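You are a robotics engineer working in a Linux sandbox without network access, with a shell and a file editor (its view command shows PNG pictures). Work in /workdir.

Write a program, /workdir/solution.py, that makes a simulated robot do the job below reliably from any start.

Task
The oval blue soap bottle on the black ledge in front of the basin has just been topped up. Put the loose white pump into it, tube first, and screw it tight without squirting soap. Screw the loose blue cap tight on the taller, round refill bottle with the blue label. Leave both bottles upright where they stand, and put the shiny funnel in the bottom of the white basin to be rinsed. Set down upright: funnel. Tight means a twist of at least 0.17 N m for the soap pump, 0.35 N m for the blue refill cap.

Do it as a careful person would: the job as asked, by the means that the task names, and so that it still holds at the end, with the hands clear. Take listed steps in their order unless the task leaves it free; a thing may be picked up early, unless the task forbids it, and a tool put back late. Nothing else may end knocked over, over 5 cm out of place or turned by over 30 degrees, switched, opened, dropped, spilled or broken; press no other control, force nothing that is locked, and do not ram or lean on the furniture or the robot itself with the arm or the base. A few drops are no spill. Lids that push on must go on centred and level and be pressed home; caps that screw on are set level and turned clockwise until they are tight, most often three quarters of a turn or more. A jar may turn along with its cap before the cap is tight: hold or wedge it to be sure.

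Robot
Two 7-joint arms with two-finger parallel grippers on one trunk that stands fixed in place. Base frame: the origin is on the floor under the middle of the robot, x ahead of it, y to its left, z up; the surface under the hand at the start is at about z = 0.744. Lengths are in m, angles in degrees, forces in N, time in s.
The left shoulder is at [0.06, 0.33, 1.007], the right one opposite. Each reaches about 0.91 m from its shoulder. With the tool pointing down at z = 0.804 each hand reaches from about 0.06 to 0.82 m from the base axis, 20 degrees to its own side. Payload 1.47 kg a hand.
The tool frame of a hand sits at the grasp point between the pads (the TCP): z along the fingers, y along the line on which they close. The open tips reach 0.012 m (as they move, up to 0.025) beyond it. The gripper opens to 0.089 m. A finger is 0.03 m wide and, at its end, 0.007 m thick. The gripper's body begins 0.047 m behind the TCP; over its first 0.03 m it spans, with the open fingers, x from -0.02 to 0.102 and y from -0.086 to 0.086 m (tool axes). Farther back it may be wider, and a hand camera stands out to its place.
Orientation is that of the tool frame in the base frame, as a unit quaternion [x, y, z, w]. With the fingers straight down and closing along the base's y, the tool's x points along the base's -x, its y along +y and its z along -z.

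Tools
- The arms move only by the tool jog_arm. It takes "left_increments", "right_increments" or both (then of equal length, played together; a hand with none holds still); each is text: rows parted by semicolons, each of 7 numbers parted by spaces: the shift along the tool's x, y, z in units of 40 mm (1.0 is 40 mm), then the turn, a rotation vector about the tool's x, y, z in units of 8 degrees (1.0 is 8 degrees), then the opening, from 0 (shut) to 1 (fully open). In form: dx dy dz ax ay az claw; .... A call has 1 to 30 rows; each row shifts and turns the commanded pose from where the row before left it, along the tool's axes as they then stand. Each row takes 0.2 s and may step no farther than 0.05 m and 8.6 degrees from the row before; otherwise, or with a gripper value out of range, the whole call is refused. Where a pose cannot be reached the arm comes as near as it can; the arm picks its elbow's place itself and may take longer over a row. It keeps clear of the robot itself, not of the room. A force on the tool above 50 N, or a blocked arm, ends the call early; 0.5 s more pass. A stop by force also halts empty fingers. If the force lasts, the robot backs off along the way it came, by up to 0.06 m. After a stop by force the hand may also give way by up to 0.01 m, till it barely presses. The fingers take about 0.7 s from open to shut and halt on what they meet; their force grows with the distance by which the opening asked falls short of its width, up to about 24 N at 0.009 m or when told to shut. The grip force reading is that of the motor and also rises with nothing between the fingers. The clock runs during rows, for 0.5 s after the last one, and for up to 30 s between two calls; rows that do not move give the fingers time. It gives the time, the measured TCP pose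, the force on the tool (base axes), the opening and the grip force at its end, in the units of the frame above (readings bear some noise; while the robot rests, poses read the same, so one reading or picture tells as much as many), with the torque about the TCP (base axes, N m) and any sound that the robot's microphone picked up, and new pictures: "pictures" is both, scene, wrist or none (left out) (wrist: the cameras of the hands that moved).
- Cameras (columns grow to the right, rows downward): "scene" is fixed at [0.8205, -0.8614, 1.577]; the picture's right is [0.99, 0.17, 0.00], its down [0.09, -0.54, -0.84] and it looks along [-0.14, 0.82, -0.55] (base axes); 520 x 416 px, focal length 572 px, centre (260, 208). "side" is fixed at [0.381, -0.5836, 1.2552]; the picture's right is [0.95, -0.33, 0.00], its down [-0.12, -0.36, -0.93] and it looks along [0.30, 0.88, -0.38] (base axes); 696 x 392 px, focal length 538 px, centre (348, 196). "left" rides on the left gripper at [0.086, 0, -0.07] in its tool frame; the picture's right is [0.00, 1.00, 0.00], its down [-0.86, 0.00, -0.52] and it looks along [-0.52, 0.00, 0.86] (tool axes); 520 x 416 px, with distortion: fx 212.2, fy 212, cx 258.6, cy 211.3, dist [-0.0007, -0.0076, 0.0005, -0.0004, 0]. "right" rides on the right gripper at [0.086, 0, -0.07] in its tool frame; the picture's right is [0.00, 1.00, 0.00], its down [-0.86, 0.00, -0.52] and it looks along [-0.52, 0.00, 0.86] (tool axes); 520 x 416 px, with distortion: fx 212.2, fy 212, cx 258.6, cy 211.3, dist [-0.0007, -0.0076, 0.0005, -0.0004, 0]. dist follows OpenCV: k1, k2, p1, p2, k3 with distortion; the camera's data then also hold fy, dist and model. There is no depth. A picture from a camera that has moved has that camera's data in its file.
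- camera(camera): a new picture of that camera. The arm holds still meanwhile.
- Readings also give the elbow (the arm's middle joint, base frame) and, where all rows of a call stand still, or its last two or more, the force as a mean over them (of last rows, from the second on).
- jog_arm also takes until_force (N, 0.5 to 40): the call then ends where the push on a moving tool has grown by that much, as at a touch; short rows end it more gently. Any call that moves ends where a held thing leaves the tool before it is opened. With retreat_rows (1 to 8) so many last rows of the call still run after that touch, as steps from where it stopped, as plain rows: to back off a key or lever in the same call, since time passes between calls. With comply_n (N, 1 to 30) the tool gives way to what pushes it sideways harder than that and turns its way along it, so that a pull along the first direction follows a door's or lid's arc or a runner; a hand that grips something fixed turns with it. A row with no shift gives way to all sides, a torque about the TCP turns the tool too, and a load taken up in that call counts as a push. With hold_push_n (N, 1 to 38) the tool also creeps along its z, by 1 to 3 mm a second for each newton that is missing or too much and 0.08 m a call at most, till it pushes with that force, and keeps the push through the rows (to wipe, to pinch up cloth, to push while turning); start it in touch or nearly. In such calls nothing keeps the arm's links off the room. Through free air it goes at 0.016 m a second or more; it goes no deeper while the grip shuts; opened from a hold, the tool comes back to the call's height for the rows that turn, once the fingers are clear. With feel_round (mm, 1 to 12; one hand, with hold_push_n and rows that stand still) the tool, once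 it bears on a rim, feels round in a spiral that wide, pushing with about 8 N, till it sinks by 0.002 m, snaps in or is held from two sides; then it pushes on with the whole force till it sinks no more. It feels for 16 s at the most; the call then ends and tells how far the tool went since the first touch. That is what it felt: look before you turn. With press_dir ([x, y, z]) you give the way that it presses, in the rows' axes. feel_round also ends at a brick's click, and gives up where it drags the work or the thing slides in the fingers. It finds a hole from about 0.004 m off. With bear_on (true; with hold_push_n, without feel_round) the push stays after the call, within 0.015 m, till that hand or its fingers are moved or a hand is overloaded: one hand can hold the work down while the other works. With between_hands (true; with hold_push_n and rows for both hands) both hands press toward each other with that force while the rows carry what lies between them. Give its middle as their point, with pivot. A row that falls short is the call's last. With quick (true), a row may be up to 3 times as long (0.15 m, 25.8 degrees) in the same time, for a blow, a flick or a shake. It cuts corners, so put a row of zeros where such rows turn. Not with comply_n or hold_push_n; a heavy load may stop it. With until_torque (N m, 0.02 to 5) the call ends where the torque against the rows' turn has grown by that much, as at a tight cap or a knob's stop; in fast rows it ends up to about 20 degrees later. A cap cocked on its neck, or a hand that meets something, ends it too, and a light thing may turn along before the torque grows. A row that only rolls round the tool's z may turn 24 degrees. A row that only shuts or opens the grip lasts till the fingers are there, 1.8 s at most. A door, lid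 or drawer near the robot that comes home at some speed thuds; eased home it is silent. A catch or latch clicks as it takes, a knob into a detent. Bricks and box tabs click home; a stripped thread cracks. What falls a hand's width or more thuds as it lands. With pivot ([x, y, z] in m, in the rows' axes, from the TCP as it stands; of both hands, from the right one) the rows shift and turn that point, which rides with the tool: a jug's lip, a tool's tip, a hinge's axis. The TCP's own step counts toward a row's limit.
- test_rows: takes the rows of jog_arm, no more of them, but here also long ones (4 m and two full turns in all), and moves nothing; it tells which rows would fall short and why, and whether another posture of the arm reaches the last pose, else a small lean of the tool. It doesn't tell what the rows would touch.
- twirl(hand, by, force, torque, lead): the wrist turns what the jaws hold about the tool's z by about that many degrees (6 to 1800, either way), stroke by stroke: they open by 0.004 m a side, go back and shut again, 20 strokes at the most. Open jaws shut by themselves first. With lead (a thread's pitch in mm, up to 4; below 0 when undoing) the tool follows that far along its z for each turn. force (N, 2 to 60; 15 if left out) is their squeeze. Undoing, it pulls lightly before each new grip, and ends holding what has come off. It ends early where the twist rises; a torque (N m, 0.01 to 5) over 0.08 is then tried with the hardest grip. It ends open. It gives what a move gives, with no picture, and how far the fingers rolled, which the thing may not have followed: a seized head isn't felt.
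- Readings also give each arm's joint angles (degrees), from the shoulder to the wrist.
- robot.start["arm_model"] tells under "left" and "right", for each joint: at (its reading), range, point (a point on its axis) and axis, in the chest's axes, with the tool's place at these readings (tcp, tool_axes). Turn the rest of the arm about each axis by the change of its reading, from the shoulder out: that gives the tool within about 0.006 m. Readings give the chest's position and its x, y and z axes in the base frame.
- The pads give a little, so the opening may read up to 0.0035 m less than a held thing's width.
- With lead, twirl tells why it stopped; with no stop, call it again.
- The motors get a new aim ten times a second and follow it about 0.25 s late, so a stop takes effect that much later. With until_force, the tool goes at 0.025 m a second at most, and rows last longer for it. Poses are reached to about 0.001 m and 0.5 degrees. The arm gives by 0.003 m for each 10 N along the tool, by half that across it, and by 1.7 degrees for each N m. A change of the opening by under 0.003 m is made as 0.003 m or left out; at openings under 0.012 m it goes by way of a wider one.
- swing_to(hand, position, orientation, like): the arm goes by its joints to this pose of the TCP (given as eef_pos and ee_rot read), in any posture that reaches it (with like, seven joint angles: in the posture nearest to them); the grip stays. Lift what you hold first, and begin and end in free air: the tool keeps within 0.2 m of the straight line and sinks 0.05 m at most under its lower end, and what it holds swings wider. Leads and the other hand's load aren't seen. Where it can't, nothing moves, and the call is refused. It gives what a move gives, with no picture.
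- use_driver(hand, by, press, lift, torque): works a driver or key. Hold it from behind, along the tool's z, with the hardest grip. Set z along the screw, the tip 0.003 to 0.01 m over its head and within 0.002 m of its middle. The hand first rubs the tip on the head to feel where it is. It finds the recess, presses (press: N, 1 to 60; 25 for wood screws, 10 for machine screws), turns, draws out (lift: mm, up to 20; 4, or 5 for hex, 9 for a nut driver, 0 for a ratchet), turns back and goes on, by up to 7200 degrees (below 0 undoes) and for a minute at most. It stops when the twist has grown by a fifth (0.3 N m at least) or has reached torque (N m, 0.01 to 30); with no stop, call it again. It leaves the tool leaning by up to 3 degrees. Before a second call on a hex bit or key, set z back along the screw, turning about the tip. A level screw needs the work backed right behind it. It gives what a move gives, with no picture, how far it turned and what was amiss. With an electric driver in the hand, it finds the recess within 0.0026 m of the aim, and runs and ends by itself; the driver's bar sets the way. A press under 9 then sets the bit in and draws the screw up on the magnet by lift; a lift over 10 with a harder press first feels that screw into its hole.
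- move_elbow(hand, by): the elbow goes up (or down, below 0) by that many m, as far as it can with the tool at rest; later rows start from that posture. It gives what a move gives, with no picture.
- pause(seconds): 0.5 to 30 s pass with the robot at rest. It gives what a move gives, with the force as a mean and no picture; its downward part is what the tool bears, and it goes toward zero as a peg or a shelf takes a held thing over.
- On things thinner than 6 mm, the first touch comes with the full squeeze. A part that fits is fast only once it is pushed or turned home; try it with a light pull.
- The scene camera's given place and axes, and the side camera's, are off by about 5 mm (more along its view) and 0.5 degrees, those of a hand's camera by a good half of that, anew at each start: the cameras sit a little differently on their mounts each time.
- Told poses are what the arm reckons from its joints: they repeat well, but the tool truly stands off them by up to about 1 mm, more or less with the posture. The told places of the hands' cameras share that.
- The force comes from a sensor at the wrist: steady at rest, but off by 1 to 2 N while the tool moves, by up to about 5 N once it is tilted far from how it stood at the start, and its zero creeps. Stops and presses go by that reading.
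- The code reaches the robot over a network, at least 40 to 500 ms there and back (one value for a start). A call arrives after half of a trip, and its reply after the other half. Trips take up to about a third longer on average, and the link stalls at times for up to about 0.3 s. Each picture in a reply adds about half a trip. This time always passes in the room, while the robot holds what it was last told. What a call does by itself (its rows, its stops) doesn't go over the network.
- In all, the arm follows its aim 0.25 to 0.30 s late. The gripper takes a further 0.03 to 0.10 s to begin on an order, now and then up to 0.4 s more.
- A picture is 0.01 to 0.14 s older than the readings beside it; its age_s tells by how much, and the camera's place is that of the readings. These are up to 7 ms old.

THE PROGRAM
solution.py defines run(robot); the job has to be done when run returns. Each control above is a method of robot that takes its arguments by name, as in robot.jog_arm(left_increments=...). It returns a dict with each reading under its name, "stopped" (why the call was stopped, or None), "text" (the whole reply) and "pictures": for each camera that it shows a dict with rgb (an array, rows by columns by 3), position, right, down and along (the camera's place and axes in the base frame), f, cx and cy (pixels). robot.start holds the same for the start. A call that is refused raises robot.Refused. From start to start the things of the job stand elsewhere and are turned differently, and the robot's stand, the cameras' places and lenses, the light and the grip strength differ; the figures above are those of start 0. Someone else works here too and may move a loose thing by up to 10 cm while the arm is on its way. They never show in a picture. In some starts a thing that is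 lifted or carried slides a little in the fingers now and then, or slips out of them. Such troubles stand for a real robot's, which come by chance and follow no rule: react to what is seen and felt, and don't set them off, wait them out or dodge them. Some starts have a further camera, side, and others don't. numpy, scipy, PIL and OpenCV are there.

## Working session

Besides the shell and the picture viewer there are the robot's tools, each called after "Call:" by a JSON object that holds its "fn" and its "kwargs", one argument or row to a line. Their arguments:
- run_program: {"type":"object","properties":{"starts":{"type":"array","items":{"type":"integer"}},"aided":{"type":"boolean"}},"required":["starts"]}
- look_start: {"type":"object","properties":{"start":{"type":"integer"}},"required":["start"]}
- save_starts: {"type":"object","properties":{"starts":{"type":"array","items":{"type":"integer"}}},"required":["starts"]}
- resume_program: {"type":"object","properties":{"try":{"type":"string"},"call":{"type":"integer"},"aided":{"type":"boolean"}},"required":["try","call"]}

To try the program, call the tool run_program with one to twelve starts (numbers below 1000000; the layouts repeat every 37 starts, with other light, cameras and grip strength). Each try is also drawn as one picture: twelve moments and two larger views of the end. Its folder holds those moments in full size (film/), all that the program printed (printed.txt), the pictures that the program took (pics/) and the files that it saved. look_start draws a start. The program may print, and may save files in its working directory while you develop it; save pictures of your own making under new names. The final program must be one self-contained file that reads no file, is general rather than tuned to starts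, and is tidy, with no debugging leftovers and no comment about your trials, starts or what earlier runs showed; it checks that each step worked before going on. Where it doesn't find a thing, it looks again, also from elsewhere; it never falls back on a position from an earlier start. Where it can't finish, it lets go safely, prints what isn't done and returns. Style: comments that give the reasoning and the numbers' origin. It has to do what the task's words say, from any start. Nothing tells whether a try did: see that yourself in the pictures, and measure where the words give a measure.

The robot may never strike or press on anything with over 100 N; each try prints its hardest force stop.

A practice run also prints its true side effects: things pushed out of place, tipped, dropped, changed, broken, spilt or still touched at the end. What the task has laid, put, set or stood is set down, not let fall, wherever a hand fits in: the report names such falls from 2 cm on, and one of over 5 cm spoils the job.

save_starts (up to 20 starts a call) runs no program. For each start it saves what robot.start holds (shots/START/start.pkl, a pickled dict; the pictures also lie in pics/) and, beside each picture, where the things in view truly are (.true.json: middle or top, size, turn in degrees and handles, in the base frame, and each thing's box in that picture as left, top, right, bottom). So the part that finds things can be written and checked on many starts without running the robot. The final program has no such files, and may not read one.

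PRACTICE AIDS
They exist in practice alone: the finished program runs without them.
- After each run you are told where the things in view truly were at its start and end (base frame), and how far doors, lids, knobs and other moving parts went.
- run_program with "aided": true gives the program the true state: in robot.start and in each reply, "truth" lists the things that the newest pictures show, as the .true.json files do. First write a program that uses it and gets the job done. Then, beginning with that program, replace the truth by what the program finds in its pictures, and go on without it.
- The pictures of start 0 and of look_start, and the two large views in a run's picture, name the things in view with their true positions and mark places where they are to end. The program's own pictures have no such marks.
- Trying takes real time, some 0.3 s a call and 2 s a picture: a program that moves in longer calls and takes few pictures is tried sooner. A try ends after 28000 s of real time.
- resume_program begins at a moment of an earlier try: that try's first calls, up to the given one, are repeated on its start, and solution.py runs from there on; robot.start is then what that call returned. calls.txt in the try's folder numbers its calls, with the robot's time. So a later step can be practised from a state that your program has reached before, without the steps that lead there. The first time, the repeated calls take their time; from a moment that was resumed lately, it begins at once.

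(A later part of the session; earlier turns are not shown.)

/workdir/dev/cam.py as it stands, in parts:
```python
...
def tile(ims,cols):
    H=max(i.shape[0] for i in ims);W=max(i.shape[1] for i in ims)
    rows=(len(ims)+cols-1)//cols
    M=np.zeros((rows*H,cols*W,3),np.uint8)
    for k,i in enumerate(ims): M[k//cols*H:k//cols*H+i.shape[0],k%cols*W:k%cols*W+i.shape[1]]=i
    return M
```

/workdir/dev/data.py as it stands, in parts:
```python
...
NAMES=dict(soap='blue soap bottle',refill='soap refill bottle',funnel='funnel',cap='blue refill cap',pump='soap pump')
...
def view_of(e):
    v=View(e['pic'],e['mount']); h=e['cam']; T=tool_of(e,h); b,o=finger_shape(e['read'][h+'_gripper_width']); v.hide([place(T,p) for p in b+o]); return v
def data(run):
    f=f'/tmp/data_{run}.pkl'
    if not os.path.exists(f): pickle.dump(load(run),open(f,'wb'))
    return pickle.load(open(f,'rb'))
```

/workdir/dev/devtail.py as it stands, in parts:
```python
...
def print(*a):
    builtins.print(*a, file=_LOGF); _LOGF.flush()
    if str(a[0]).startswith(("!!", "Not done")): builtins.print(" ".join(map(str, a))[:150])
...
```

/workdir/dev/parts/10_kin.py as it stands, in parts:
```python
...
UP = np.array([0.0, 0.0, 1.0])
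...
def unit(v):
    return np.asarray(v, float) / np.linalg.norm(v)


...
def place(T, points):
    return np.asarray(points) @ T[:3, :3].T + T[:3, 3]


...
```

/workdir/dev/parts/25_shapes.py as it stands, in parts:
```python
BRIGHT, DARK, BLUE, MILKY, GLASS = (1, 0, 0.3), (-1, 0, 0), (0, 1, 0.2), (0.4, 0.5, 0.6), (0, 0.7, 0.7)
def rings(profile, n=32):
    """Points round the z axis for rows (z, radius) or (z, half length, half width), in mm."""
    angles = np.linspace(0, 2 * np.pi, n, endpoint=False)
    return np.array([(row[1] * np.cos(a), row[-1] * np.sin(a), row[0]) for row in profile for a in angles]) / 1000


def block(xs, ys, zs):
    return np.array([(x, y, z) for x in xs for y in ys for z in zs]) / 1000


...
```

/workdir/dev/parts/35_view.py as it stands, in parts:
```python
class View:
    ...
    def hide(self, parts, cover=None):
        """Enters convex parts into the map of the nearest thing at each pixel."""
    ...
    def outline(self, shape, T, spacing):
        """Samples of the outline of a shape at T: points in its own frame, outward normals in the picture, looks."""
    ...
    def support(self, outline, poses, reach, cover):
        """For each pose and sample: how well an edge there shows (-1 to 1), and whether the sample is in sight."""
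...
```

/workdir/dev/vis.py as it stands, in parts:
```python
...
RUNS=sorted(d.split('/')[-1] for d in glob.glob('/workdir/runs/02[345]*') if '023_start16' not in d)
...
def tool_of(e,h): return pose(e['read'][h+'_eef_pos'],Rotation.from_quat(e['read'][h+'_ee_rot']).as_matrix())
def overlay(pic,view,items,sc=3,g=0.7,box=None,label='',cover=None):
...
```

View /tmp/m1.png

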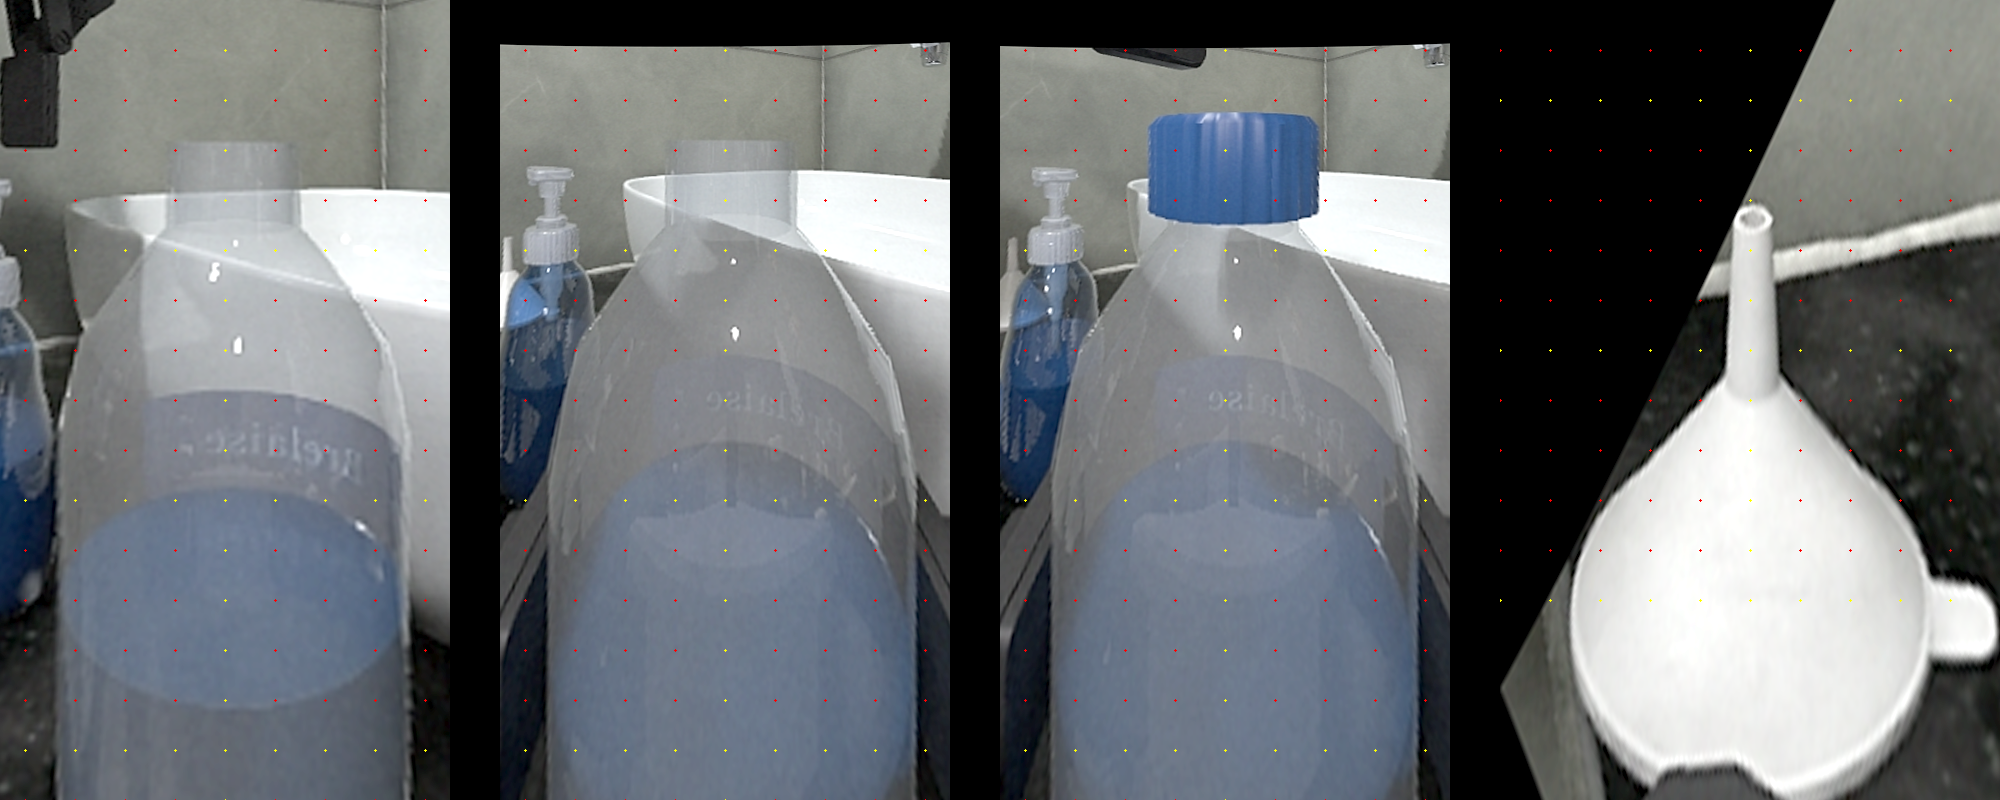

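View /tmp/m.png

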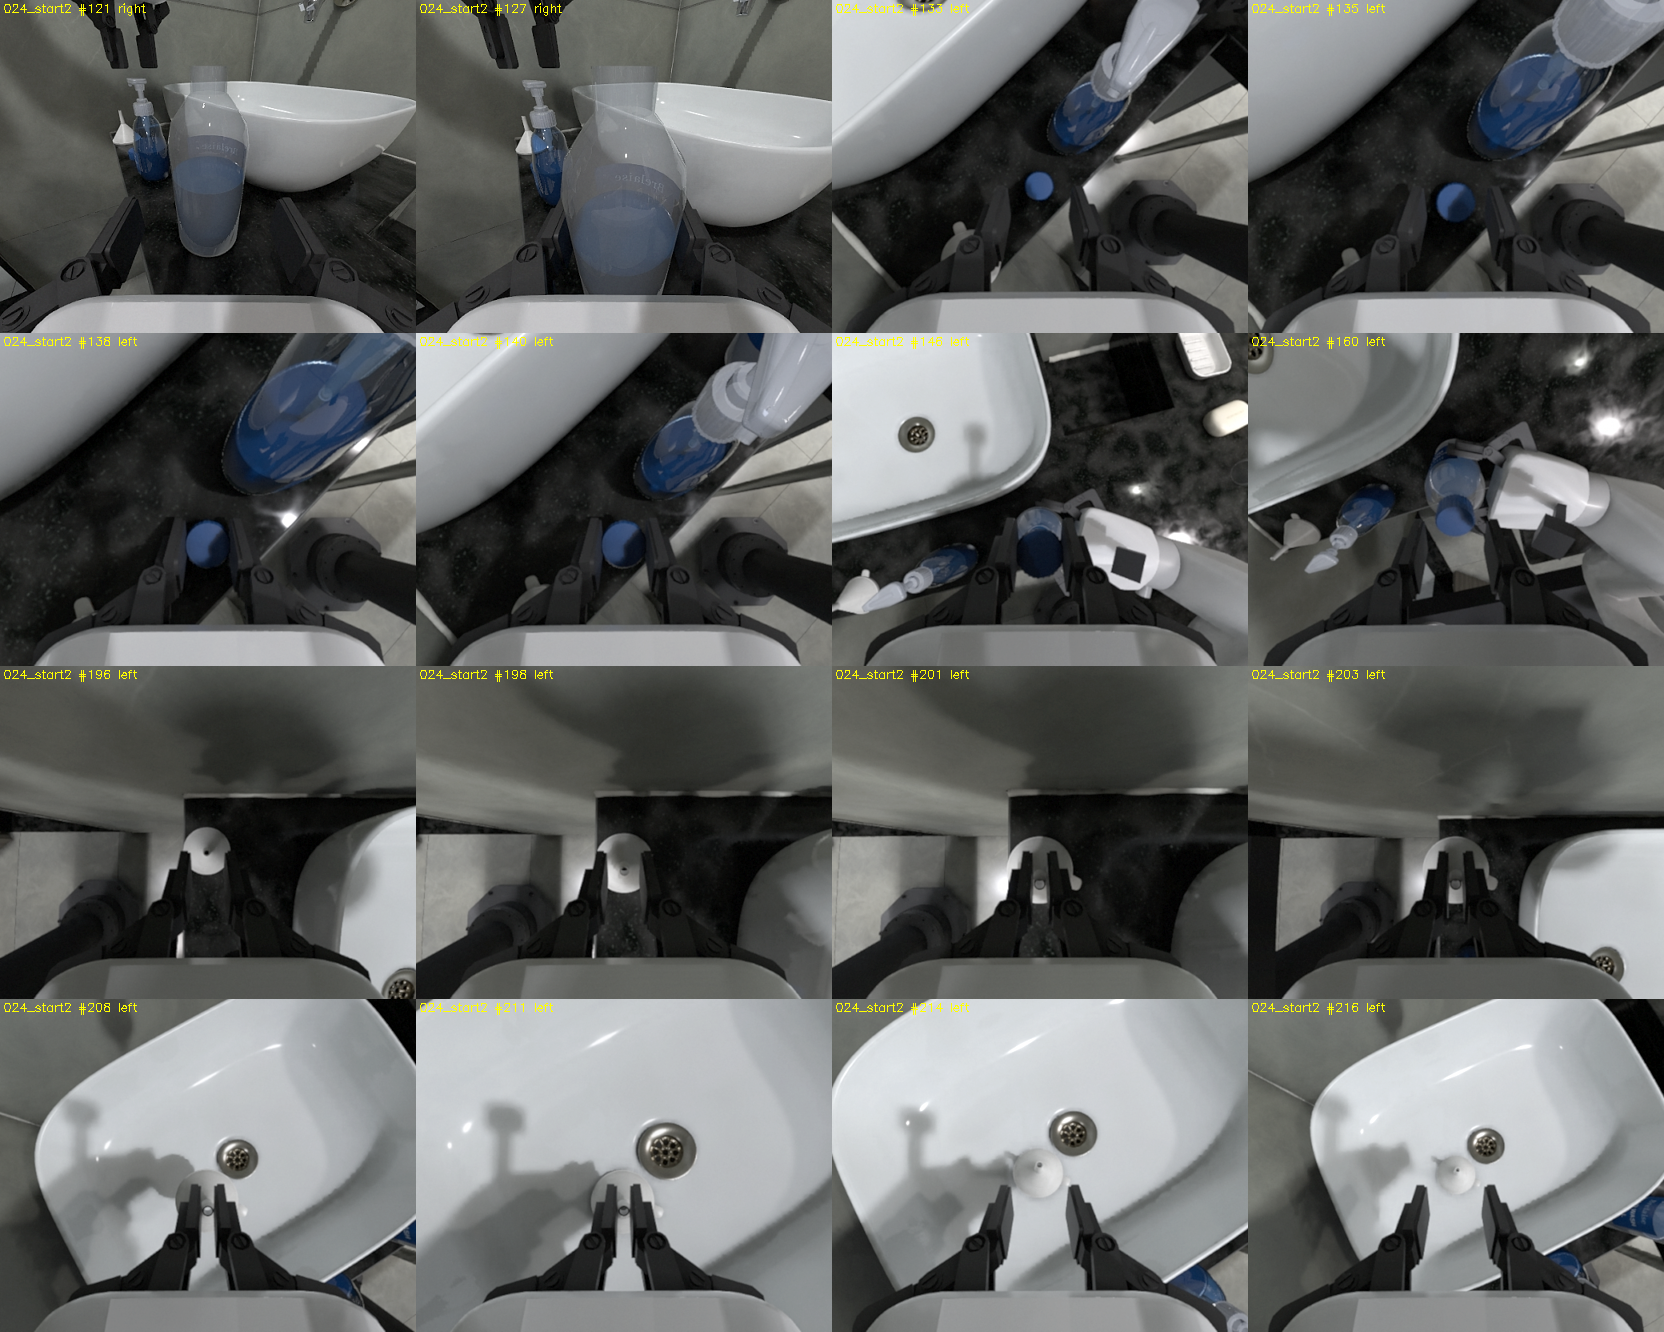

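```bash
cd /workdir; cat >> dev/parts/25_shapes.py <<'E'
SHAPES = {
    "soap": [(rings([(2, 32, 21), (8, 37.5, 26), (20, 40, 28), (35, 40.5, 28.5), (50, 39, 27.5), (64, 36.5, 25.5)]), BLUE),
             (rings([(64, 36.5, 25.5), (80, 29.5, 22), (90, 22.5, 18), (100, 14.5, 13), (105, 11)]), GLASS),
             (rings([(105, 10.5), (122, 10.5)]), GLASS)],
    "refill": [(rings([(0, 31), (5, 33.5), (108, 33.5), (128, 30), (141, 23), (155, 13)]), MILKY),
               (rings([(155, 12.8), (172, 12.8)]), MILKY)],
    "cap": [(rings([(0, 16.5), (16.5, 16.5), (18, 15)]), BLUE)],
    "funnel": [(rings([(0, 35.3), (4, 35.3), (42, 5.5)]), BRIGHT), (rings([(42, 5.5), (78, 3.8)]), BRIGHT)],
    "pump": [(rings([(-8.5, 14.2), (7, 14.2), (8.5, 12.5)]), BRIGHT), (rings([(8.5, 7.5), (14.5, 7.5)]), BRIGHT),
             (rings([(14.5, 3.6), (25.5, 3.6)]), BRIGHT), (rings([(25.5, 6.2), (34.5, 6.2)]), BRIGHT),
             (np.r_[rings([(35, 10.5), (40, 10.5), (41.5, 8)]), block((35,), (-4, 4), (34, 39))], BRIGHT),
             (block((6, 35), (-2, 2), (31.5, 35)), BRIGHT),
             (rings([(-8.5, 6), (-24, 6), (-27, 3.5)]), BRIGHT), (rings([(-27, 3.5), (-42, 3.3)]), BRIGHT)],
}
E
cat > /tmp/t4.py <<'E'
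exec(open('dev/data.py').read())
def cover_for(e,v,name):
    c=v.cover.copy()
    for n,T in e['true'].items():
        if n!=name: v.hide([place(T,p) for p,_ in SHAPES[n]],c)
    return c
run=sys.argv[1]; D=data(run); ims=[]
for a in sys.argv[2:]:
    i,name,box=a.split(':'); e=D[int(i)]; v=view_of(e); T=e['true'][name]; c=cover_for(e,v,name)
    sp=[3,3,0,0,0,3 if name=='soap' else 0] if name!='pump' else [2,2,2,3,3,3]
    F,ed=fit(SHAPES[name],T,sp,[v],covers=[c])
    ims.append(overlay(e['pic'],v,[(SHAPES[name],F)],sc=240//int(box),box=int(box),cover=c,label='%s %s %.2f %d'%(a,(F-T)[:3,3]*1000,ed.mean(),len(ed))))
cv2.imwrite('/tmp/m.png',cam.tile(ims,4))
E
python /tmp/t4.py 024_start2 1:soap:40 3:soap:40 1:refill:80 3:refill:60 1:funnel:40 3:funnel:40 3:pump:40 1:pump:40 4:pump:80 7:pump:80 13:pump:80 13:soap:120
```

```text
(no output)
```

View /tmp/m.png

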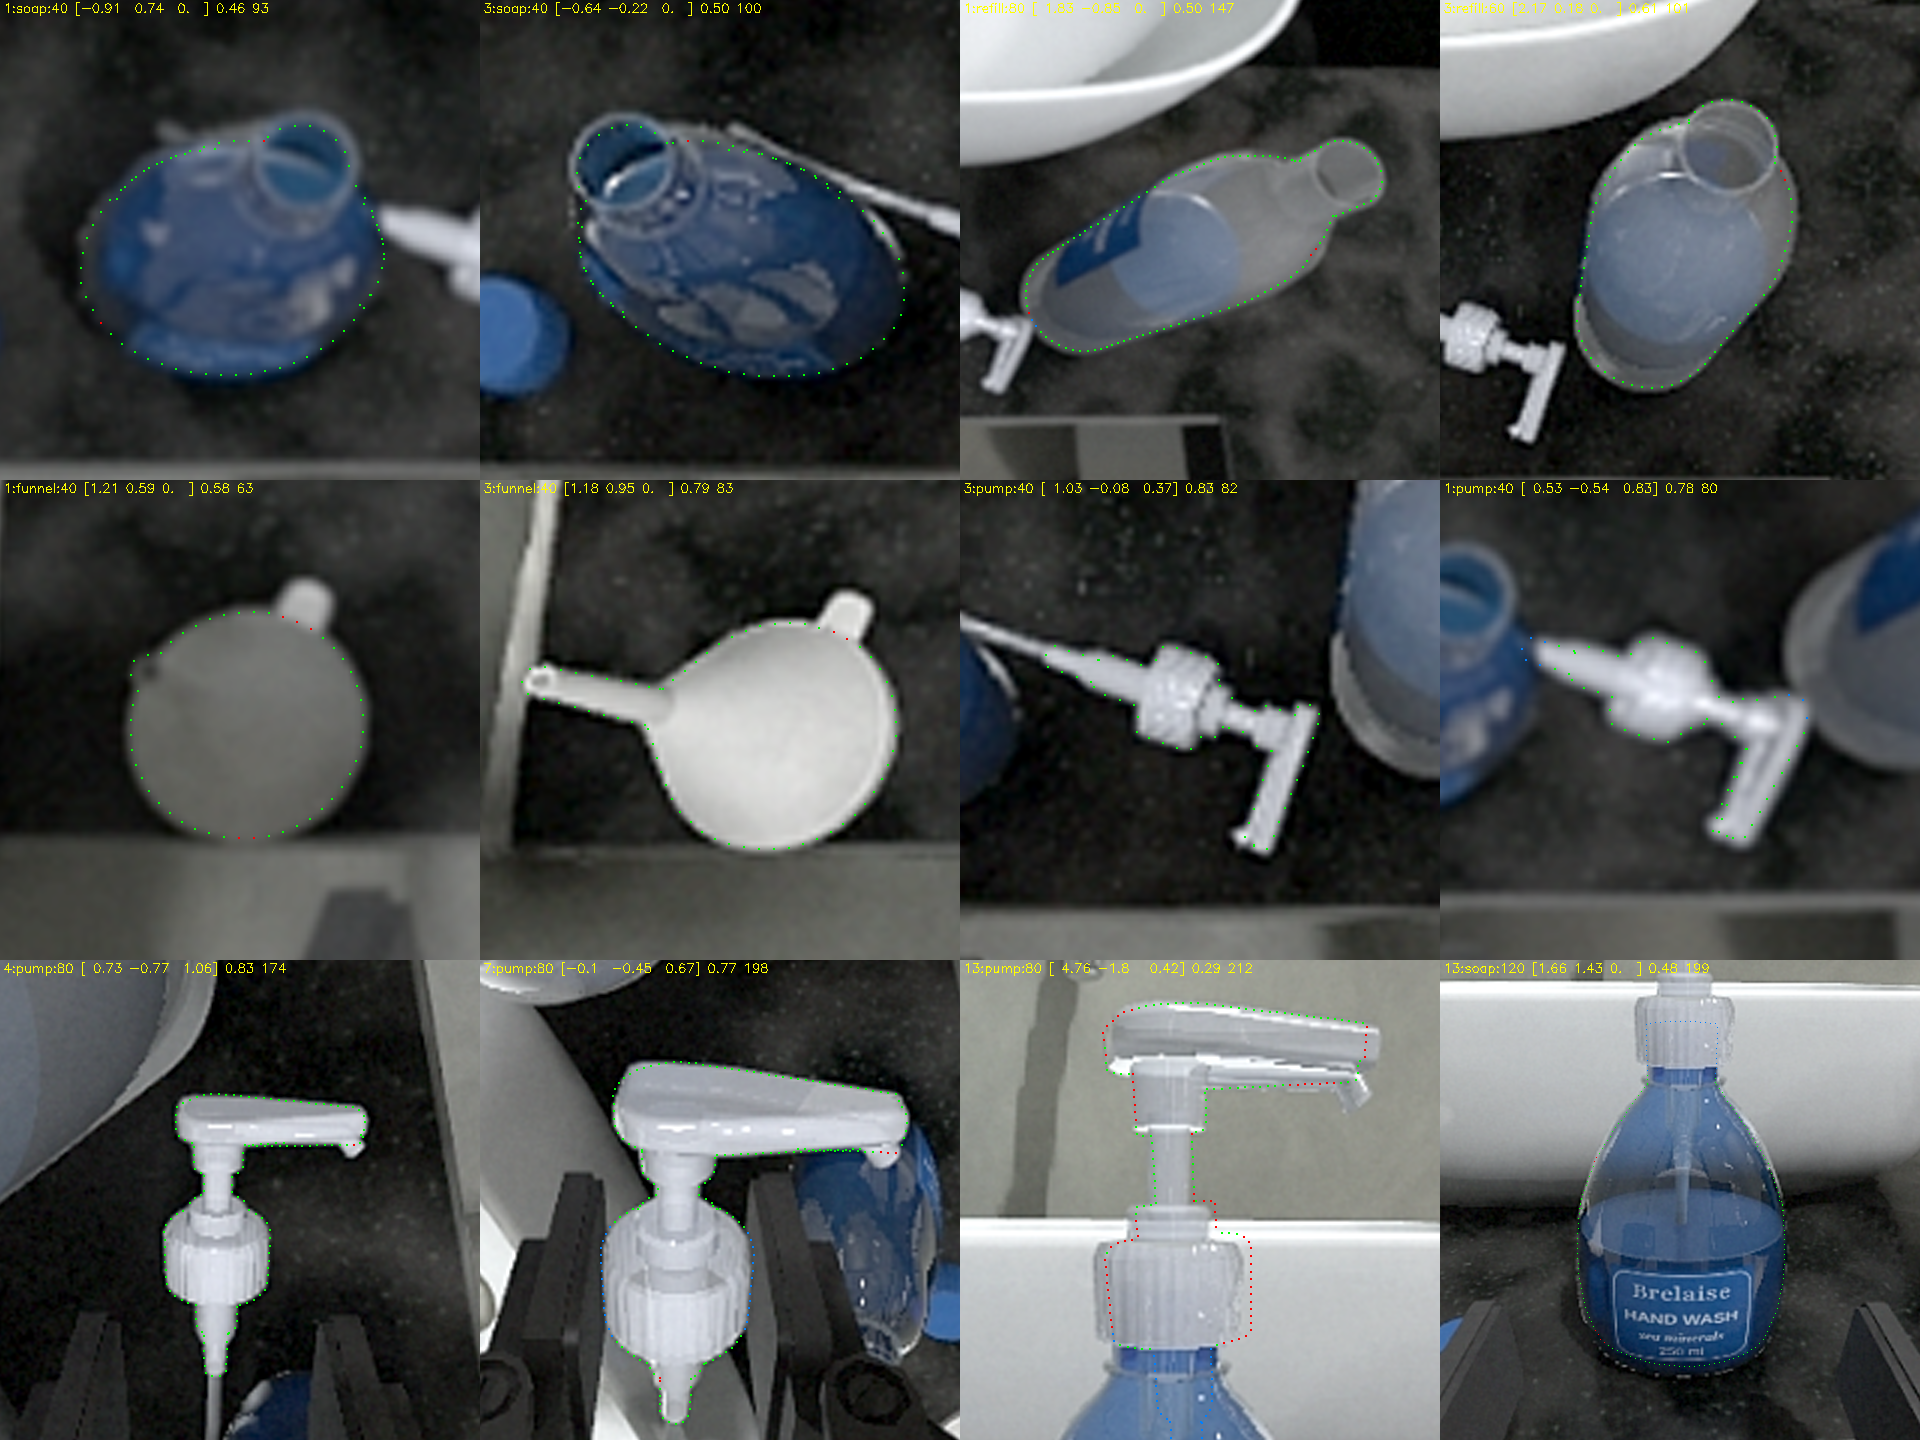

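```bash
cd /workdir; cat >> dev/data.py <<'E'
def cover_for(e,v,name):
    c=v.cover.copy()
    for n,T in e['true'].items():
        if n!=name: v.hide([place(T,p) for p,_ in SHAPES[n]],c)
    return c
E
cat > /tmp/t5.py <<'E'
exec(open('dev/data.py').read())
name=sys.argv[1]
P=dict(soap=[[[2,32,21],[8,37.5,26],[20,40,28],[35,40.5,28.5],[50,39,27.5],[64,36.5,25.5]],[[64,36.5,25.5],[80,29.5,22],[90,22.5,18],[100,14.5,13],[105,11]],[[105,10.5],[122,10.5]]],
 refill=[[[0,31],[5,33.5],[112,33.5],[128,32],[141,25],[155,13]],[[155,12.8],[172,12.8]]],cap=[[[0,16.5],[16.5,16.5],[18,15]]],funnel=[[[0,35.3],[4,35.3],[42,5.5]],[[42,5.5],[78,3.8]]])[name]
LK=[l for _,l in SHAPES[name]]
S=[]
for r in RUNS:
    D=data(r); c=[]
    for i,e in enumerate(D):
        if name not in e['fresh'] or np.linalg.norm(e['true'][name][:3,3]-e['pic']['position'])>0.5 or e['TR'][NAMES[name]].get('tilt',0)>1: continue
        c.append(e)
    rng=np.random.default_rng(0); k=0
    for j in rng.permutation(len(c)):
        e=c[j]; v=view_of(e); v.cover=cover_for(e,v,name); v.looks={1:v.looks[1]}; T=e['true'][name]; o=v.outline(SHAPES[name],T,2)
        if len(o[0]) and v.support(o,T[None],1,v.cover)[1].mean()>0.5:
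            S.append((v,T)); k+=1
            if k>=6: break
print(len(S))
def score(P):
    sh=[(rings(p),l) for p,l in zip(P,LK)]; t=0
    for v,T in S:
        e,s=v.support(v.outline(sh,T,3),T[None],1,v.cover); t+=e[s].mean() if s.any() else 0
    return t/len(S)
best=score(P); print(best)
for step in (1,0.5):
    for p in P:
        for row in p:
            for k in range(len(row)):
                if k==0 and row is not P[-1][-1] and row is not P[0][0]: continue
                for d in (step,-step):
                    ok=False
                    while True:
                        row[k]+=d; s=score(P)
                        if s>best+3e-4: best=s; ok=True
                        else: row[k]-=d; break
                    if ok: break
    print(round(best,3),P,flush=True)
E
(python /tmp/t5.py soap; python /tmp/t5.py cap) > /tmp/o1.txt 2>&1 & (python /tmp/t5.py refill; python /tmp/t5.py funnel) > /tmp/o2.txt 2>&1; wait; cut -c1-260 /tmp/o1.txt /tmp/o2.txt
```

```text
132
0.34102464
0.368 [[[2, 32, 21], [8, 38.5, 27], [20, 40, 29], [35, 40.5, 28.5], [50, 38, 28.5], [64, 35.5, 23.5]], [[64, 36.5, 26.5], [80, 29.5, 22], [90, 24.5, 20], [100, 14.5, 13], [105, 11]], [[105, 12.5], [117, 13.5]]]
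0.374 [[[2.5, 32.0, 21.0], [8, 38.0, 27.0], [20, 39.5, 29.5], [35, 40.5, 28.5], [50, 38.0, 28.5], [64, 35.5, 23.5]], [[64, 36.0, 26.0], [80, 29.0, 22.0], [90, 24.0, 20.0], [100, 14.5, 13.0], [105, 11.0]], [[105, 12.0], [117.0, 13.5]]]
132
0.454566
0.455 [[[0, 16.5], [16.5, 16.5], [18, 15]]]
0.455 [[[0.0, 16.5], [16.5, 16.5], [18.0, 15.0]]]
132
0.36405727
0.389 [[[-2, 31], [5, 34.5], [112, 33.5], [128, 32], [141, 25], [155, 13]], [[155, 12.8], [172, 14.8]]]
0.39 [[[-2.0, 31.0], [5, 34.5], [112, 33.5], [128, 32.0], [141, 24.5], [155, 14.0]], [[155, 12.8], [171.5, 14.8]]]
132
0.5197822
0.551 [[[0, 36.3], [4, 36.3], [42, 7.5]], [[42, 5.5], [78, 3.8]]]
0.565 [[[2.5, 36.3], [4, 36.3], [42, 7.5]], [[42, 5.0], [78.5, 3.8]]]
```

```bash
cd /workdir; python - <<'E'
s=open('dev/parts/25_shapes.py').read()
a=s.index('SHAPES = {'); b=s.index('    "pump": [')
s=s[:a]+'''SHAPES = {
    "soap": [(rings([(2, 32, 21), (8, 38, 27), (20, 39.5, 29), (35, 40.5, 28.5), (50, 38.5, 28), (64, 36, 25)]), BLUE),
             (rings([(64, 36, 26), (80, 29.5, 22.5), (90, 24, 19.5), (100, 14.5, 13), (105, 11)]), GLASS),
             (rings([(105, 12), (121, 12)]), GLASS), (rings([(122, 12)]), BRIGHT)],
    "refill": [(rings([(0, 32), (4, 34), (112, 34), (128, 32), (141, 24.5), (155, 14)]), MILKY),
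               (rings([(155, 13), (172, 14)]), MILKY)],
    "cap": [(rings([(0, 16.5), (16.5, 16.5), (18, 15)]), BLUE)],
    "funnel": [(rings([(1, 36), (4, 36), (42, 7)]), BRIGHT), (rings([(42, 5.2), (78.5, 3.8)]), BRIGHT)],
'''+s[b:]
open('dev/parts/25_shapes.py','w').write(s)
E
cat >> dev/data.py <<'E'
def labelled(run):
    D=data(run); phase='pickpump'; k=0; last=None
    for i,e in enumerate(D):
        hl,hr=[(e['held'][h] or [None])[0] for h in ('left','right')]; w=e['read']['right_gripper_width']; zr=e['read']['right_eef_pos'][2]; c=e['cam'][0]
        if i<4: lab=['cal','ovl','cal','ovr'][i]
        elif hr=='pump': lab='pump%d'%round(zr*100) if zr>0.87 and tool_of(e,'right')[2,2]>-0.5 else 'pumpheld'; phase='soap'
        elif phase=='pickpump': lab='pickpump'
        else:
            if phase=='soap' and c=='r' and w>0.085 and zr>0.82: phase='refill'
            if phase=='refill' and c=='l' and w>0.085: phase='funnel'
            lab=phase+('pre' if w>0.085 and c=='r' else '_'+c+('H' if hl else ''))
            if phase=='refill' and c=='l': lab+='lo' if e['read']['left_eef_pos'][2]<0.9 else 'hi'
            if phase=='funnel': lab+='B' if np.linalg.norm(e['true']['funnel'][:2,3]-e['room'][:2,3])<0.12 else ''
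        e['lab']=lab; e['i']=i
    return D
E
cat > /tmp/t6.py <<'E'
exec(open('dev/data.py').read())
import collections
USE=dict(soap=['ovl','ovr','pump9','pump8','soappre','soap_r','soap_l'],refill=['ovl','ovr','refillpre','refill_r','refill_lHhi'],cap=['ovl','ovr','refill_l','refill_r'],funnel=['ovl','ovr','funnel'],pump=['ovl','ovr','pickpump','pump','soap'])
for name in sys.argv[1:]:
  R=collections.defaultdict(list)
  for r in RUNS:
    for e in labelled(r):
        if not e['lab'].startswith(tuple(USE[name])) or name not in e['fresh']: continue
        v=view_of(e); T=e['true'][name]; c=cover_for(e,v,name)
        sp=[3,3,0,0,0,3 if name=='soap' else 0] if name!='pump' else [2,2,2,2,2,3]
        F,ed=fit(SHAPES[name],T,sp,[v],covers=[c])
        if len(ed)<15: continue
        d=(F-T)[:3,3]*1000; a=unit((T[:3,3]-v.camera[:3,3])*[1,1,0])
        R[e['lab']].append([d@a,d@np.cross(UP,a),d[2],np.degrees(Rotation.from_matrix(F[:3,:3]@T[:3,:3].T).magnitude()),ed.mean(),len(ed)])
  for k,x in R.items():
    x=np.array(x); print('%-7s%-12s%3d'%(name,k,len(x)),'mean',x[:,:3].mean(0).round(1),'sd',x[:,:3].std(0).round(1),'max',np.abs(x[:,:4]).max(0).round(1),'sup %.2f min %.2f n %d'%(x[:,4].mean(),x[:,4].min(),x[:,5].mean()),flush=True)
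E
python /tmp/t6.py soap refill > /tmp/o1.txt 2>&1 & python /tmp/t6.py cap funnel pump > /tmp/o2.txt 2>&1; wait; cut -c1-160 /tmp/o1.txt /tmp/o2.txt
```

```text
soap   ovl          22 mean [1.  0.5 0. ] sd [0.6 0.6 0. ] max [2.3 1.6 0.  4.3] sup 0.49 min 0.44 n 122
soap   ovr          22 mean [ 1.  -0.5  0. ] sd [1.  1.1 0. ] max [3.  2.3 0.  1.9] sup 0.46 min 0.41 n 128
soap   pump99       23 mean [ 1.  -0.3  0. ] sd [0.8 0.6 0. ] max [2.1 1.3 0.  2.5] sup 0.52 min 0.45 n 90
soap   pump97        4 mean [ 1.2 -0.3  0. ] sd [0.4 0.4 0. ] max [1.7 0.9 0.  4.4] sup 0.48 min 0.47 n 133
soap   pump93       20 mean [ 1.1 -0.3  0. ] sd [0.7 0.5 0. ] max [2.  1.3 0.  6.9] sup 0.57 min 0.48 n 89
soap   pump89       21 mean [ 0.9 -0.2  0. ] sd [0.7 0.6 0. ] max [1.7 1.8 0.  4.3] sup 0.57 min 0.46 n 29
soap   soappre      23 mean [0.6 0.2 0. ] sd [1.2 0.8 0. ] max [3.2 1.8 0.  9.5] sup 0.41 min 0.37 n 224
soap   soap_r       91 mean [0.7 0.3 0. ] sd [0.9 0.9 0. ] max [4.2 3.2 0.  9.5] sup 0.33 min 0.26 n 282
soap   soap_l       68 mean [-2.5  0.1  0. ] sd [3.  1.3 0. ] max [8.3 2.9 0.  9.8] sup 0.38 min 0.25 n 135
soap   pump96       18 mean [ 1.  -0.4  0. ] sd [0.8 0.6 0. ] max [2.  1.3 0.  2.7] sup 0.51 min 0.44 n 105
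soap   pump92        2 mean [ 1.1 -0.5  0. ] sd [0.2 0.6 0. ] max [1.2 1.1 0.  3.1] sup 0.59 min 0.56 n 93
refill ovl          22 mean [-0.1  0.7  0. ] sd [1.2 0.7 0. ] max [2.8 2.  0.  0. ] sup 0.60 min 0.56 n 140
refill ovr          22 mean [1.3 0.8 0. ] sd [1.1 0.6 0. ] max [2.9 2.3 0.  0. ] sup 0.64 min 0.55 n 109
refill refillpre    22 mean [-0.4 -0.2  0. ] sd [0.8 0.8 0. ] max [1.7 1.4 0.  0. ] sup 0.43 min 0.38 n 297
refill refill_r     76 mean [ 1.6 -0.2  0. ] sd [0.7 0.8 0. ] max [2.8 1.5 0.  0. ] sup 0.38 min 0.28 n 284
refill refill_lHhi  22 mean [-1.1 -0.7  0. ] sd [0.8 0.9 0. ] max [2.3 3.1 0.  0. ] sup 0.55 min 0.46 n 56
refill refill_rH    64 mean [ 1.5 -0.2  0. ] sd [0.8 0.8 0. ] max [2.9 1.4 0.  0. ] sup 0.37 min 0.26 n 303
cap    ovl          22 mean [1.3 0.3 0. ] sd [0.7 0.7 0. ] max [2.5 1.2 0.  0. ] sup 0.61 min 0.57 n 30
cap    ovr          22 mean [ 0.8 -0.9  0. ] sd [0.9 1.3 0. ] max [2.7 2.8 0.  0. ] sup 0.62 min 0.59 n 33
cap    refill_llo   44 mean [-0.7  0.2  0. ] sd [0.7 0.5 0. ] max [2.3 1.5 0.  0. ] sup 0.59 min 0.50 n 71
cap    refill_lHlo  44 mean [-1.2  0.1  0. ] sd [0.8 0.6 0. ] max [2.5 2.  0.  0. ] sup 0.50 min 0.39 n 64
cap    refill_lHhi  22 mean [-1.3 -0.1  0. ] sd [1.3 1.  0. ] max [5.2 3.9 0.  0. ] sup 0.39 min 0.26 n 63
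cap    refill_rH    43 mean [0.4 0.1 0. ] sd [2.6 1.4 0. ] max [8.9 6.7 0.  0. ] sup 0.31 min 0.14 n 149
cap    refill_lhi   54 mean [-0.5  0.2  0. ] sd [0.6 0.7 0. ] max [1.5 2.8 0.  0. ] sup 0.53 min 0.44 n 79
cap    refill_r     57 mean [ 0.3 -0.   0. ] sd [1.6 0.9 0. ] max [4.8 3.3 0.  0. ] sup 0.50 min 0.28 n 165
funnel ovl          22 mean [ 1.8 -1.   0. ] sd [1.1 0.9 0. ] max [3.5 2.5 0.  0. ] sup 0.73 min 0.59 n 65
funnel ovr          22 mean [ 0.4 -1.3  0. ] sd [1.3 1.6 0. ] max [3.  3.3 0.  0. ] sup 0.76 min 0.65 n 85
funnel funnel_l     49 mean [-0.1 -0.1  0. ] sd [1.2 0.8 0. ] max [2.9 2.5 0.  0. ] sup 0.73 min 0.42 n 77
funnel funnel_lH    44 mean [-0.4  0.   0. ] sd [1.  0.7 0. ] max [2.  1.9 0.  0. ] sup 0.62 min 0.38 n 82
funnel funnel_lHB   43 mean [-1.3 -0.3  0. ] sd [3.6 3.  0. ] max [8.9 9.7 0.  0. ] sup 0.22 min 0.03 n 78
funnel funnel_lB    44 mean [ 1.1 -1.1  0. ] sd [4.  4.7 0. ] max [11.5 14.2  0.   0. ] sup 0.18 min 0.08 n 90
pump   ovl          22 mean [0.8 0.4 0.6] sd [0.7 0.7 0.4] max [2.5 2.3 1.5 1.8] sup 0.81 min 0.76 n 84
pump   ovr          22 mean [ 1.1 -0.7  0.5] sd [1.  0.8 0.3] max [2.7 2.2 1.2 1.2] sup 0.80 min 0.75 n 81
pump   pickpump     44 mean [-2.8 -0.8  0.9] sd [1.2 1.4 1. ] max [5.1 3.1 2.7 3.4] sup 0.81 min 0.77 n 190
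pump   pumpheld     44 mean [-2.6 -0.4  0.1] sd [1.1 1.6 1. ] max [4.7 3.5 2.5 5.5] sup 0.74 min 0.57 n 190
pump   pump100      21 mean [-2.5  1.6 -2.4] sd [2.3 4.1 2. ] max [ 6.3  7.   5.5 12.5] sup 0.20 min 0.16 n 193
pump   pump99       23 mean [-2.   1.6 -2.6] sd [2.2 3.5 1.8] max [ 6.4  7.2  6.2 12. ] sup 0.21 min 0.14 n 194
pump   pump97        4 mean [-0.2  1.2  0.7] sd [0.7 1.9 2.8] max [0.9 4.6 3.7 7.4] sup 0.28 min 0.24 n 188
pump   pump93       20 mean [ 0.3  0.3 -0.9] sd [1.5 1.1 2.5] max [2.8 2.7 5.  9. ] sup 0.25 min 0.22 n 183
pump   pump89       22 mean [ 0.6  0.  -0.6] sd [1.7 1.5 1.7] max [ 3.6  5.3  3.2 12. ] sup 0.30 min 0.19 n 171
pump   soappre      23 mean [ 2.8 -1.5  0.9] sd [2.5 1.2 1. ] max [7.6 3.1 3.5 7. ] sup 0.26 min 0.16 n 205
pump   soap_r       91 mean [-0.4  0.4  0.9] sd [2.6 0.9 1.3] max [7.8 2.5 5.1 8.9] sup 0.28 min 0.09 n 256
pump   soap_l       68 mean [-1.5 -0.   1.1] sd [0.7 0.6 1.5] max [ 2.9  1.9  5.  13.4] sup 0.57 min 0.20 n 102
pump   pump96       18 mean [-1.7  1.2 -1.1] sd [3.4 2.6 4. ] max [ 7.3  4.7  8.1 10.5] sup 0.25 min 0.20 n 197
pump   pump92        2 mean [-3.  -0.   4.7] sd [1.1 1.6 1.1] max [4.2 1.7 5.7 7.3] sup 0.25 min 0.24 n 202
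```

```bash
cd /workdir; cat > /tmp/t7.py <<'E'
exec(open('dev/data.py').read())
ims=[]
for r in RUNS:
    D=labelled(r); out=[]
    for i in (3,4,5):
        e=D[i]; v=view_of(e); T=e['true']['pump']; c=cover_for(e,v,'pump')
        F,ed=fit(SHAPES['pump'],T,[3,3,0,0,0,2],[v],covers=[c]); out.append(((F-T)[:3,3]*1000).round(1)[:2])
    print(r[4:],*out,(T[:3,3]-D[0]['room'][:3,3])*1000,T[:3,2],D[5]['TR']['soap pump']['centre'],D[5]['TR']['soap pump head']['centre'],(tool_of(e,'right')[:3,2]).round(1))
E
python /tmp/t7.py | cut -c1-180
```

```text
start0 [ 1.  -0.5] [ 0.5 -2.9] [ 0.3 -3.1] [-243.16 -100.01  758.  ] [-0.32 -0.95 -0.  ] [0.688, 0.115, 0.758] [0.654, 0.039, 0.755] [ 0.4 -0.1 -0.9]
start1 [1.3 0.6] [-0.7 -1.2] [-1.1 -0.9] [-243.16 -100.01  758.  ] [-0.32 -0.95 -0.  ] [0.588, 0.165, 0.758] [0.554, 0.089, 0.755] [ 0.4 -0.1 -0.9]
start16 [ 2.5 -0.5] [ 0.2 -4.7] [ 0.  -4.7] [-243.16 -100.01  758.  ] [-0.32 -0.95 -0.  ] [0.538, 0.165, 0.758] [0.504, 0.089, 0.755] [ 0.   0.1 -1. ]
start19 [ 0.7 -1.3] [ 0.2 -1.4] [ 0.1 -1.5] [-243.16 -100.01  758.  ] [-0.32 -0.95 -0.  ] [0.538, 0.215, 0.758] [0.504, 0.139, 0.755] [ 0.3 -0.1 -0.9]
start2 [ 1.1 -0.1] [ 1.2 -0.4] [1.  0.3] [-243.16 -100.01  758.  ] [-0.32 -0.95 -0.  ] [0.638, 0.165, 0.758] [0.604, 0.089, 0.755] [ 0.2 -0.1 -1. ]
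start3 [ 1.1 -1.6] [-2.8 -3. ] [-3.2 -3.4] [-243.16 -100.01  758.  ] [-0.32 -0.95 -0.  ] [0.588, 0.215, 0.758] [0.554, 0.139, 0.755] [ 0.1  0.2 -1. ]
start5 [ 2.7 -0.1] [-1.2  0.6] [-1.3  0.4] [-243.16 -100.01  758.  ] [-0.32 -0.95 -0.  ] [0.638, 0.165, 0.758] [0.604, 0.09, 0.755] [ 0.3  0.  -1. ]
start6 [ 3.3 -0.3] [ 1.6 -1.9] [ 1.9 -1.7] [-243.16 -100.01  758.  ] [-0.32 -0.95 -0.  ] [0.688, 0.115, 0.758] [0.654, 0.04, 0.755] [ 0.3 -0.  -0.9]
start7 [-0.   1.3] [-0.2 -0.5] [-0.1 -1. ] [-243.16 -100.01  758.  ] [-0.32 -0.95 -0.  ] [0.538, 0.165, 0.758] [0.504, 0.089, 0.755] [ 0.2  0.  -1. ]
start8 [-1.1 -0. ] [-1.4 -3.4] [-1.9 -4.2] [-243.16 -100.01  758.  ] [-0.32 -0.95 -0.  ] [0.538, 0.165, 0.758] [0.504, 0.089, 0.755] [ 0.3 -0.  -0.9]
start10 [ 2.1 -1.7] [-1.  -1.3] [-0.8 -1. ] [-243.16 -100.01  758.  ] [-0.32 -0.95 -0.  ] [0.538, 0.165, 0.758] [0.504, 0.089, 0.755] [ 0.   0.1 -1. ]
start11 [1.  0.4] [-2.2 -1. ] [-2.1 -1.1] [-243.16 -100.01  758.  ] [-0.32 -0.95 -0.  ] [0.538, 0.165, 0.758] [0.504, 0.089, 0.755] [ 0.4 -0.  -0.9]
start12 [2.7 0.8] [ 1.8 -2. ] [ 1.6 -1.7] [-243.16 -100.01  758.  ] [-0.32 -0.95 -0.  ] [0.688, 0.115, 0.758] [0.654, 0.039, 0.755] [ 0.3  0.  -1. ]
start13 [3.4 0. ] [ 0.9 -0.9] [ 1.2 -0.1] [-243.16 -100.01  758.  ] [-0.32 -0.95 -0.  ] [0.688, 0.115, 0.758] [0.654, 0.039, 0.755] [ 0.3  0.  -1. ]
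start14 [ 1.5 -0.3] [-2.3 -1.5] [-2.3 -1.9] [-243.16 -100.01  758.  ] [-0.32 -0.95 -0.  ] [0.538, 0.215, 0.758] [0.504, 0.139, 0.755] [ 0.   0.1 -1. ]
start15 [ 2.4 -1.2] [ 0.9 -3.9] [ 0.8 -4.1] [-243.16 -100.01  758.  ] [-0.32 -0.95 -0.  ] [0.588, 0.165, 0.758] [0.554, 0.089, 0.755] [ 0.3 -0.  -1. ]
start17 [ 0.3 -0.2] [-0.4 -4.3] [-0.4 -4.6] [-243.16 -100.01  758.  ] [-0.32 -0.95 -0.  ] [0.538, 0.165, 0.758] [0.504, 0.089, 0.755] [ 0.2  0.  -1. ]
start18 [ 0.9 -1.3] [ 0.9 -3.4] [ 1.  -3.6] [-243.16 -100.01  758.  ] [-0.32 -0.95 -0.  ] [0.538, 0.165, 0.758] [0.504, 0.089, 0.755] [ 0.4 -0.  -0.9]
start37 [-0.8  0.2] [-1.8 -1.1] [-2.2 -1.5] [-243.16 -100.01  758.  ] [-0.32 -0.95 -0.  ] [0.688, 0.115, 0.758] [0.654, 0.039, 0.755] [ 0.4 -0.1 -0.9]
start38 [ 1.2 -0.3] [-2.9 -2. ] [-2.7 -2. ] [-243.16 -100.01  758.  ] [-0.32 -0.95 -0.  ] [0.588, 0.165, 0.758] [0.554, 0.09, 0.755] [ 0.4 -0.1 -0.9]
start39 [ 2.  -0.3] [ 0.1 -0.3] [ 0.1 -0.2] [-243.16 -100.01  758.  ] [-0.32 -0.95 -0.  ] [0.638, 0.165, 0.758] [0.604, 0.089, 0.755] [ 0.2 -0.1 -1. ]
start9 [ 1.5 -1.2] [-2.  -4.3] [-1.8 -4.4] [-243.16 -100.01  758.  ] [-0.32 -0.95 -0.  ] [0.538, 0.165, 0.758] [0.504, 0.089, 0.755] [ 0.3 -0.  -1. ]
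```

```bash
cd /workdir; cat > /tmp/t7.py <<'E'
exec(open('dev/data.py').read())
ims=[]; A=[]
for r in RUNS:
    D=labelled(r); out=[]
    for i in (6,7):
        e=D[i]; v=view_of(e); T=e['true']['pump']; c=cover_for(e,v,'pump'); G=np.linalg.inv(tool_of(e,'right'))
        F,ed=fit(SHAPES['pump'],T,[3,3,3,2,2,2],[v],covers=[c]); out+=[((G@F)[:3,3]*1000).round(1),((G@T)[:3,3]*1000).round(1)]
    out.append((place(G,e['pic']['position'])*1000).round(1)); A.append(np.concatenate(out))
    print(r[4:],*out,np.round(e['read']['right_joint angles']).astype(int))
print(np.mean(A,0),np.std(A,0))
E
python /tmp/t7.py | cut -c1-180
```

```text
start0 [-1.6 -2.  22.1] [-5.4 -1.1 21.5] [-2.  -1.8 22.4] [-5.5 -0.9 21.3] [ 87.2  -0.4 -69.3] [ 46  46 -11  63 -16  61 160]
start1 [-3.   1.6 20.5] [-5.2  0.4 22.1] [-3.   0.4 20.8] [-4.6 -0.8 21.6] [ 85.4   0.1 -70. ] [ 66  40 -26  76  -8  58 163]
start16 [-0.5 -1.2 13.4] [-5.4  0.9 13.8] [-1.1 -1.3 14.6] [-5.1 -0.1 14.2] [ 87.3  -0.1 -69.4] [ 28  34  20  81 -10  63 160]
start19 [-3.   0.4 19.4] [-4.8  0.8 19.7] [-3.5  0.7 21. ] [-5.   1.1 20.6] [ 85.2   0.1 -68.8] [ 70  43 -27  69  -1  66 166]
start2 [-4.4 -0.6 17.3] [-5.3 -0.2 18.3] [-4.5 -0.3 17.2] [-5.  -0.  17.9] [ 85.3  -0.4 -68.6] [ 44  52  -2  49 -13  74 160]
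start3 [-1.   2.2 14.7] [-5.2 -0.4 14.2] [-2.6  3.5 16.6] [-4.7  0.  14.7] [ 86.6   0.9 -69.4] [ 30  49  23  57 -14  67 158]
start5 [-4.7  1.9 18.6] [-5.3 -0.2 19.7] [-5.   1.9 19. ] [-5.7  0.1 19.5] [ 85.    0.3 -69.2] [ 44  45  -5  63  -8  61 153]
start6 [-2.2 -2.3 20.3] [-4.8 -0.2 21.9] [-3.1 -2.2 21.3] [-5.4 -0.3 21.7] [ 85.9  -1.1 -69. ] [ 43  44 -10  66  -9  56 153]
start7 [-3.1 -0.7 15.8] [-5.3 -1.1 16.9] [-2.7 -0.8 15.6] [-4.8 -0.5 16.7] [ 85.8  -0.9 -69.4] [ 59  30 -17  88   1  55 154]
start8 [-0.5  0.  21.9] [-5.  -0.9 22. ] [-0.2  0.1 22.4] [-4.4 -0.7 22.5] [ 87.1   0.4 -69.8] [ 85  35 -46  93  10  49 151]
start10 [-2.2  0.5 14.5] [-3.7 -0.6 15. ] [-2.5 -0.1 14.2] [-4.1 -0.4 14.7] [ 85.3  -1.  -69.7] [ 35  33  10  80  -4  63 155]
start11 [-3.   2.  21.3] [-5.2 -0.5 21.9] [-3.4  1.9 21.8] [-4.8 -0.8 22.5] [ 85.1   0.2 -69.5] [ 74  29 -31  94  -2  48 158]
start12 [-2.7 -2.6 18.5] [-5.3 -0.7 19.3] [-3.3 -2.3 19. ] [-5.  -0.3 19.8] [ 86.1  -0.9 -68.8] [ 35  47   0  60 -11  61 149]
start13 [-3.4 -0.5 16.9] [-5.2  0.5 19.1] [-4.2 -0.8 17.8] [-5.5  0.6 19.6] [ 85.4  -0.3 -69.7] [ 39  48  -7  58  -5  62 146]
start14 [-1.8  2.1 14.8] [-4.6  0.2 15.1] [-2.   2.1 15.1] [-4.5 -0.3 14.9] [ 85.9   0.8 -69.4] [ 40  42  10  67  -6  68 159]
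start15 [-0.7 -1.  19.1] [-4.2  1.2 18.8] [-1.1 -0.9 19.8] [-4.6  1.  18.6] [ 87.4   0.  -69.5] [ 50  35  -9  79  -8  55 158]
start17 [-0.1 -1.  17.9] [-4.5 -0.  17.2] [ 0.2 -1.1 18.7] [-3.6 -0.5 17.8] [ 87.5   0.5 -69.2] [ 58  30 -16  87   1  55 154]
start18 [ 0.7 -0.7 19.9] [-4.3  1.4 21.6] [ 0.2 -0.5 20.7] [-4.1  0.5 21.5] [ 87.7   0.3 -69.5] [ 85  34 -46  93  10  48 151]
start37 [-2.3  0.8 21.5] [-4.3 -0.8 22.1] [-2.2  0.5 21.7] [-4.7 -0.8 22. ] [ 86.8   0.8 -69.8] [ 45  46 -10  62 -17  62 161]
start38 [-2.3  2.7 21.5] [-4.8  0.1 21.6] [-2.6  2.5 21.7] [-5.1  0.7 21.4] [ 86.3   1.4 -70.2] [ 66  40 -26  76  -8  58 164]
start39 [-2.9 -0.  14.6] [-5.  -0.2 17.3] [-3.2  0.4 15.7] [-4.6  0.6 17.8] [ 85.3  -0.1 -69. ] [ 43  52   0  49 -15  74 161]
start9 [ 0.3  0.7 18.9] [-4.2  0.7 18.5] [ 0.1  0.6 19.7] [-4.1  0.3 18.8] [ 87.2   1.  -69.6] [ 64  29 -21  90  -2  52 157]
[ -2.02   0.1   18.34  -4.86  -0.03  18.98  -2.35   0.11  18.95  -4.77  -0.07  19.1   86.22   0.07 -69.4 ] [1.42 1.49 2.67 0.47 0.71 2.68 1.47 1.51 2.63 0.51 0.6  2.65 0.9  0.67 0.
```

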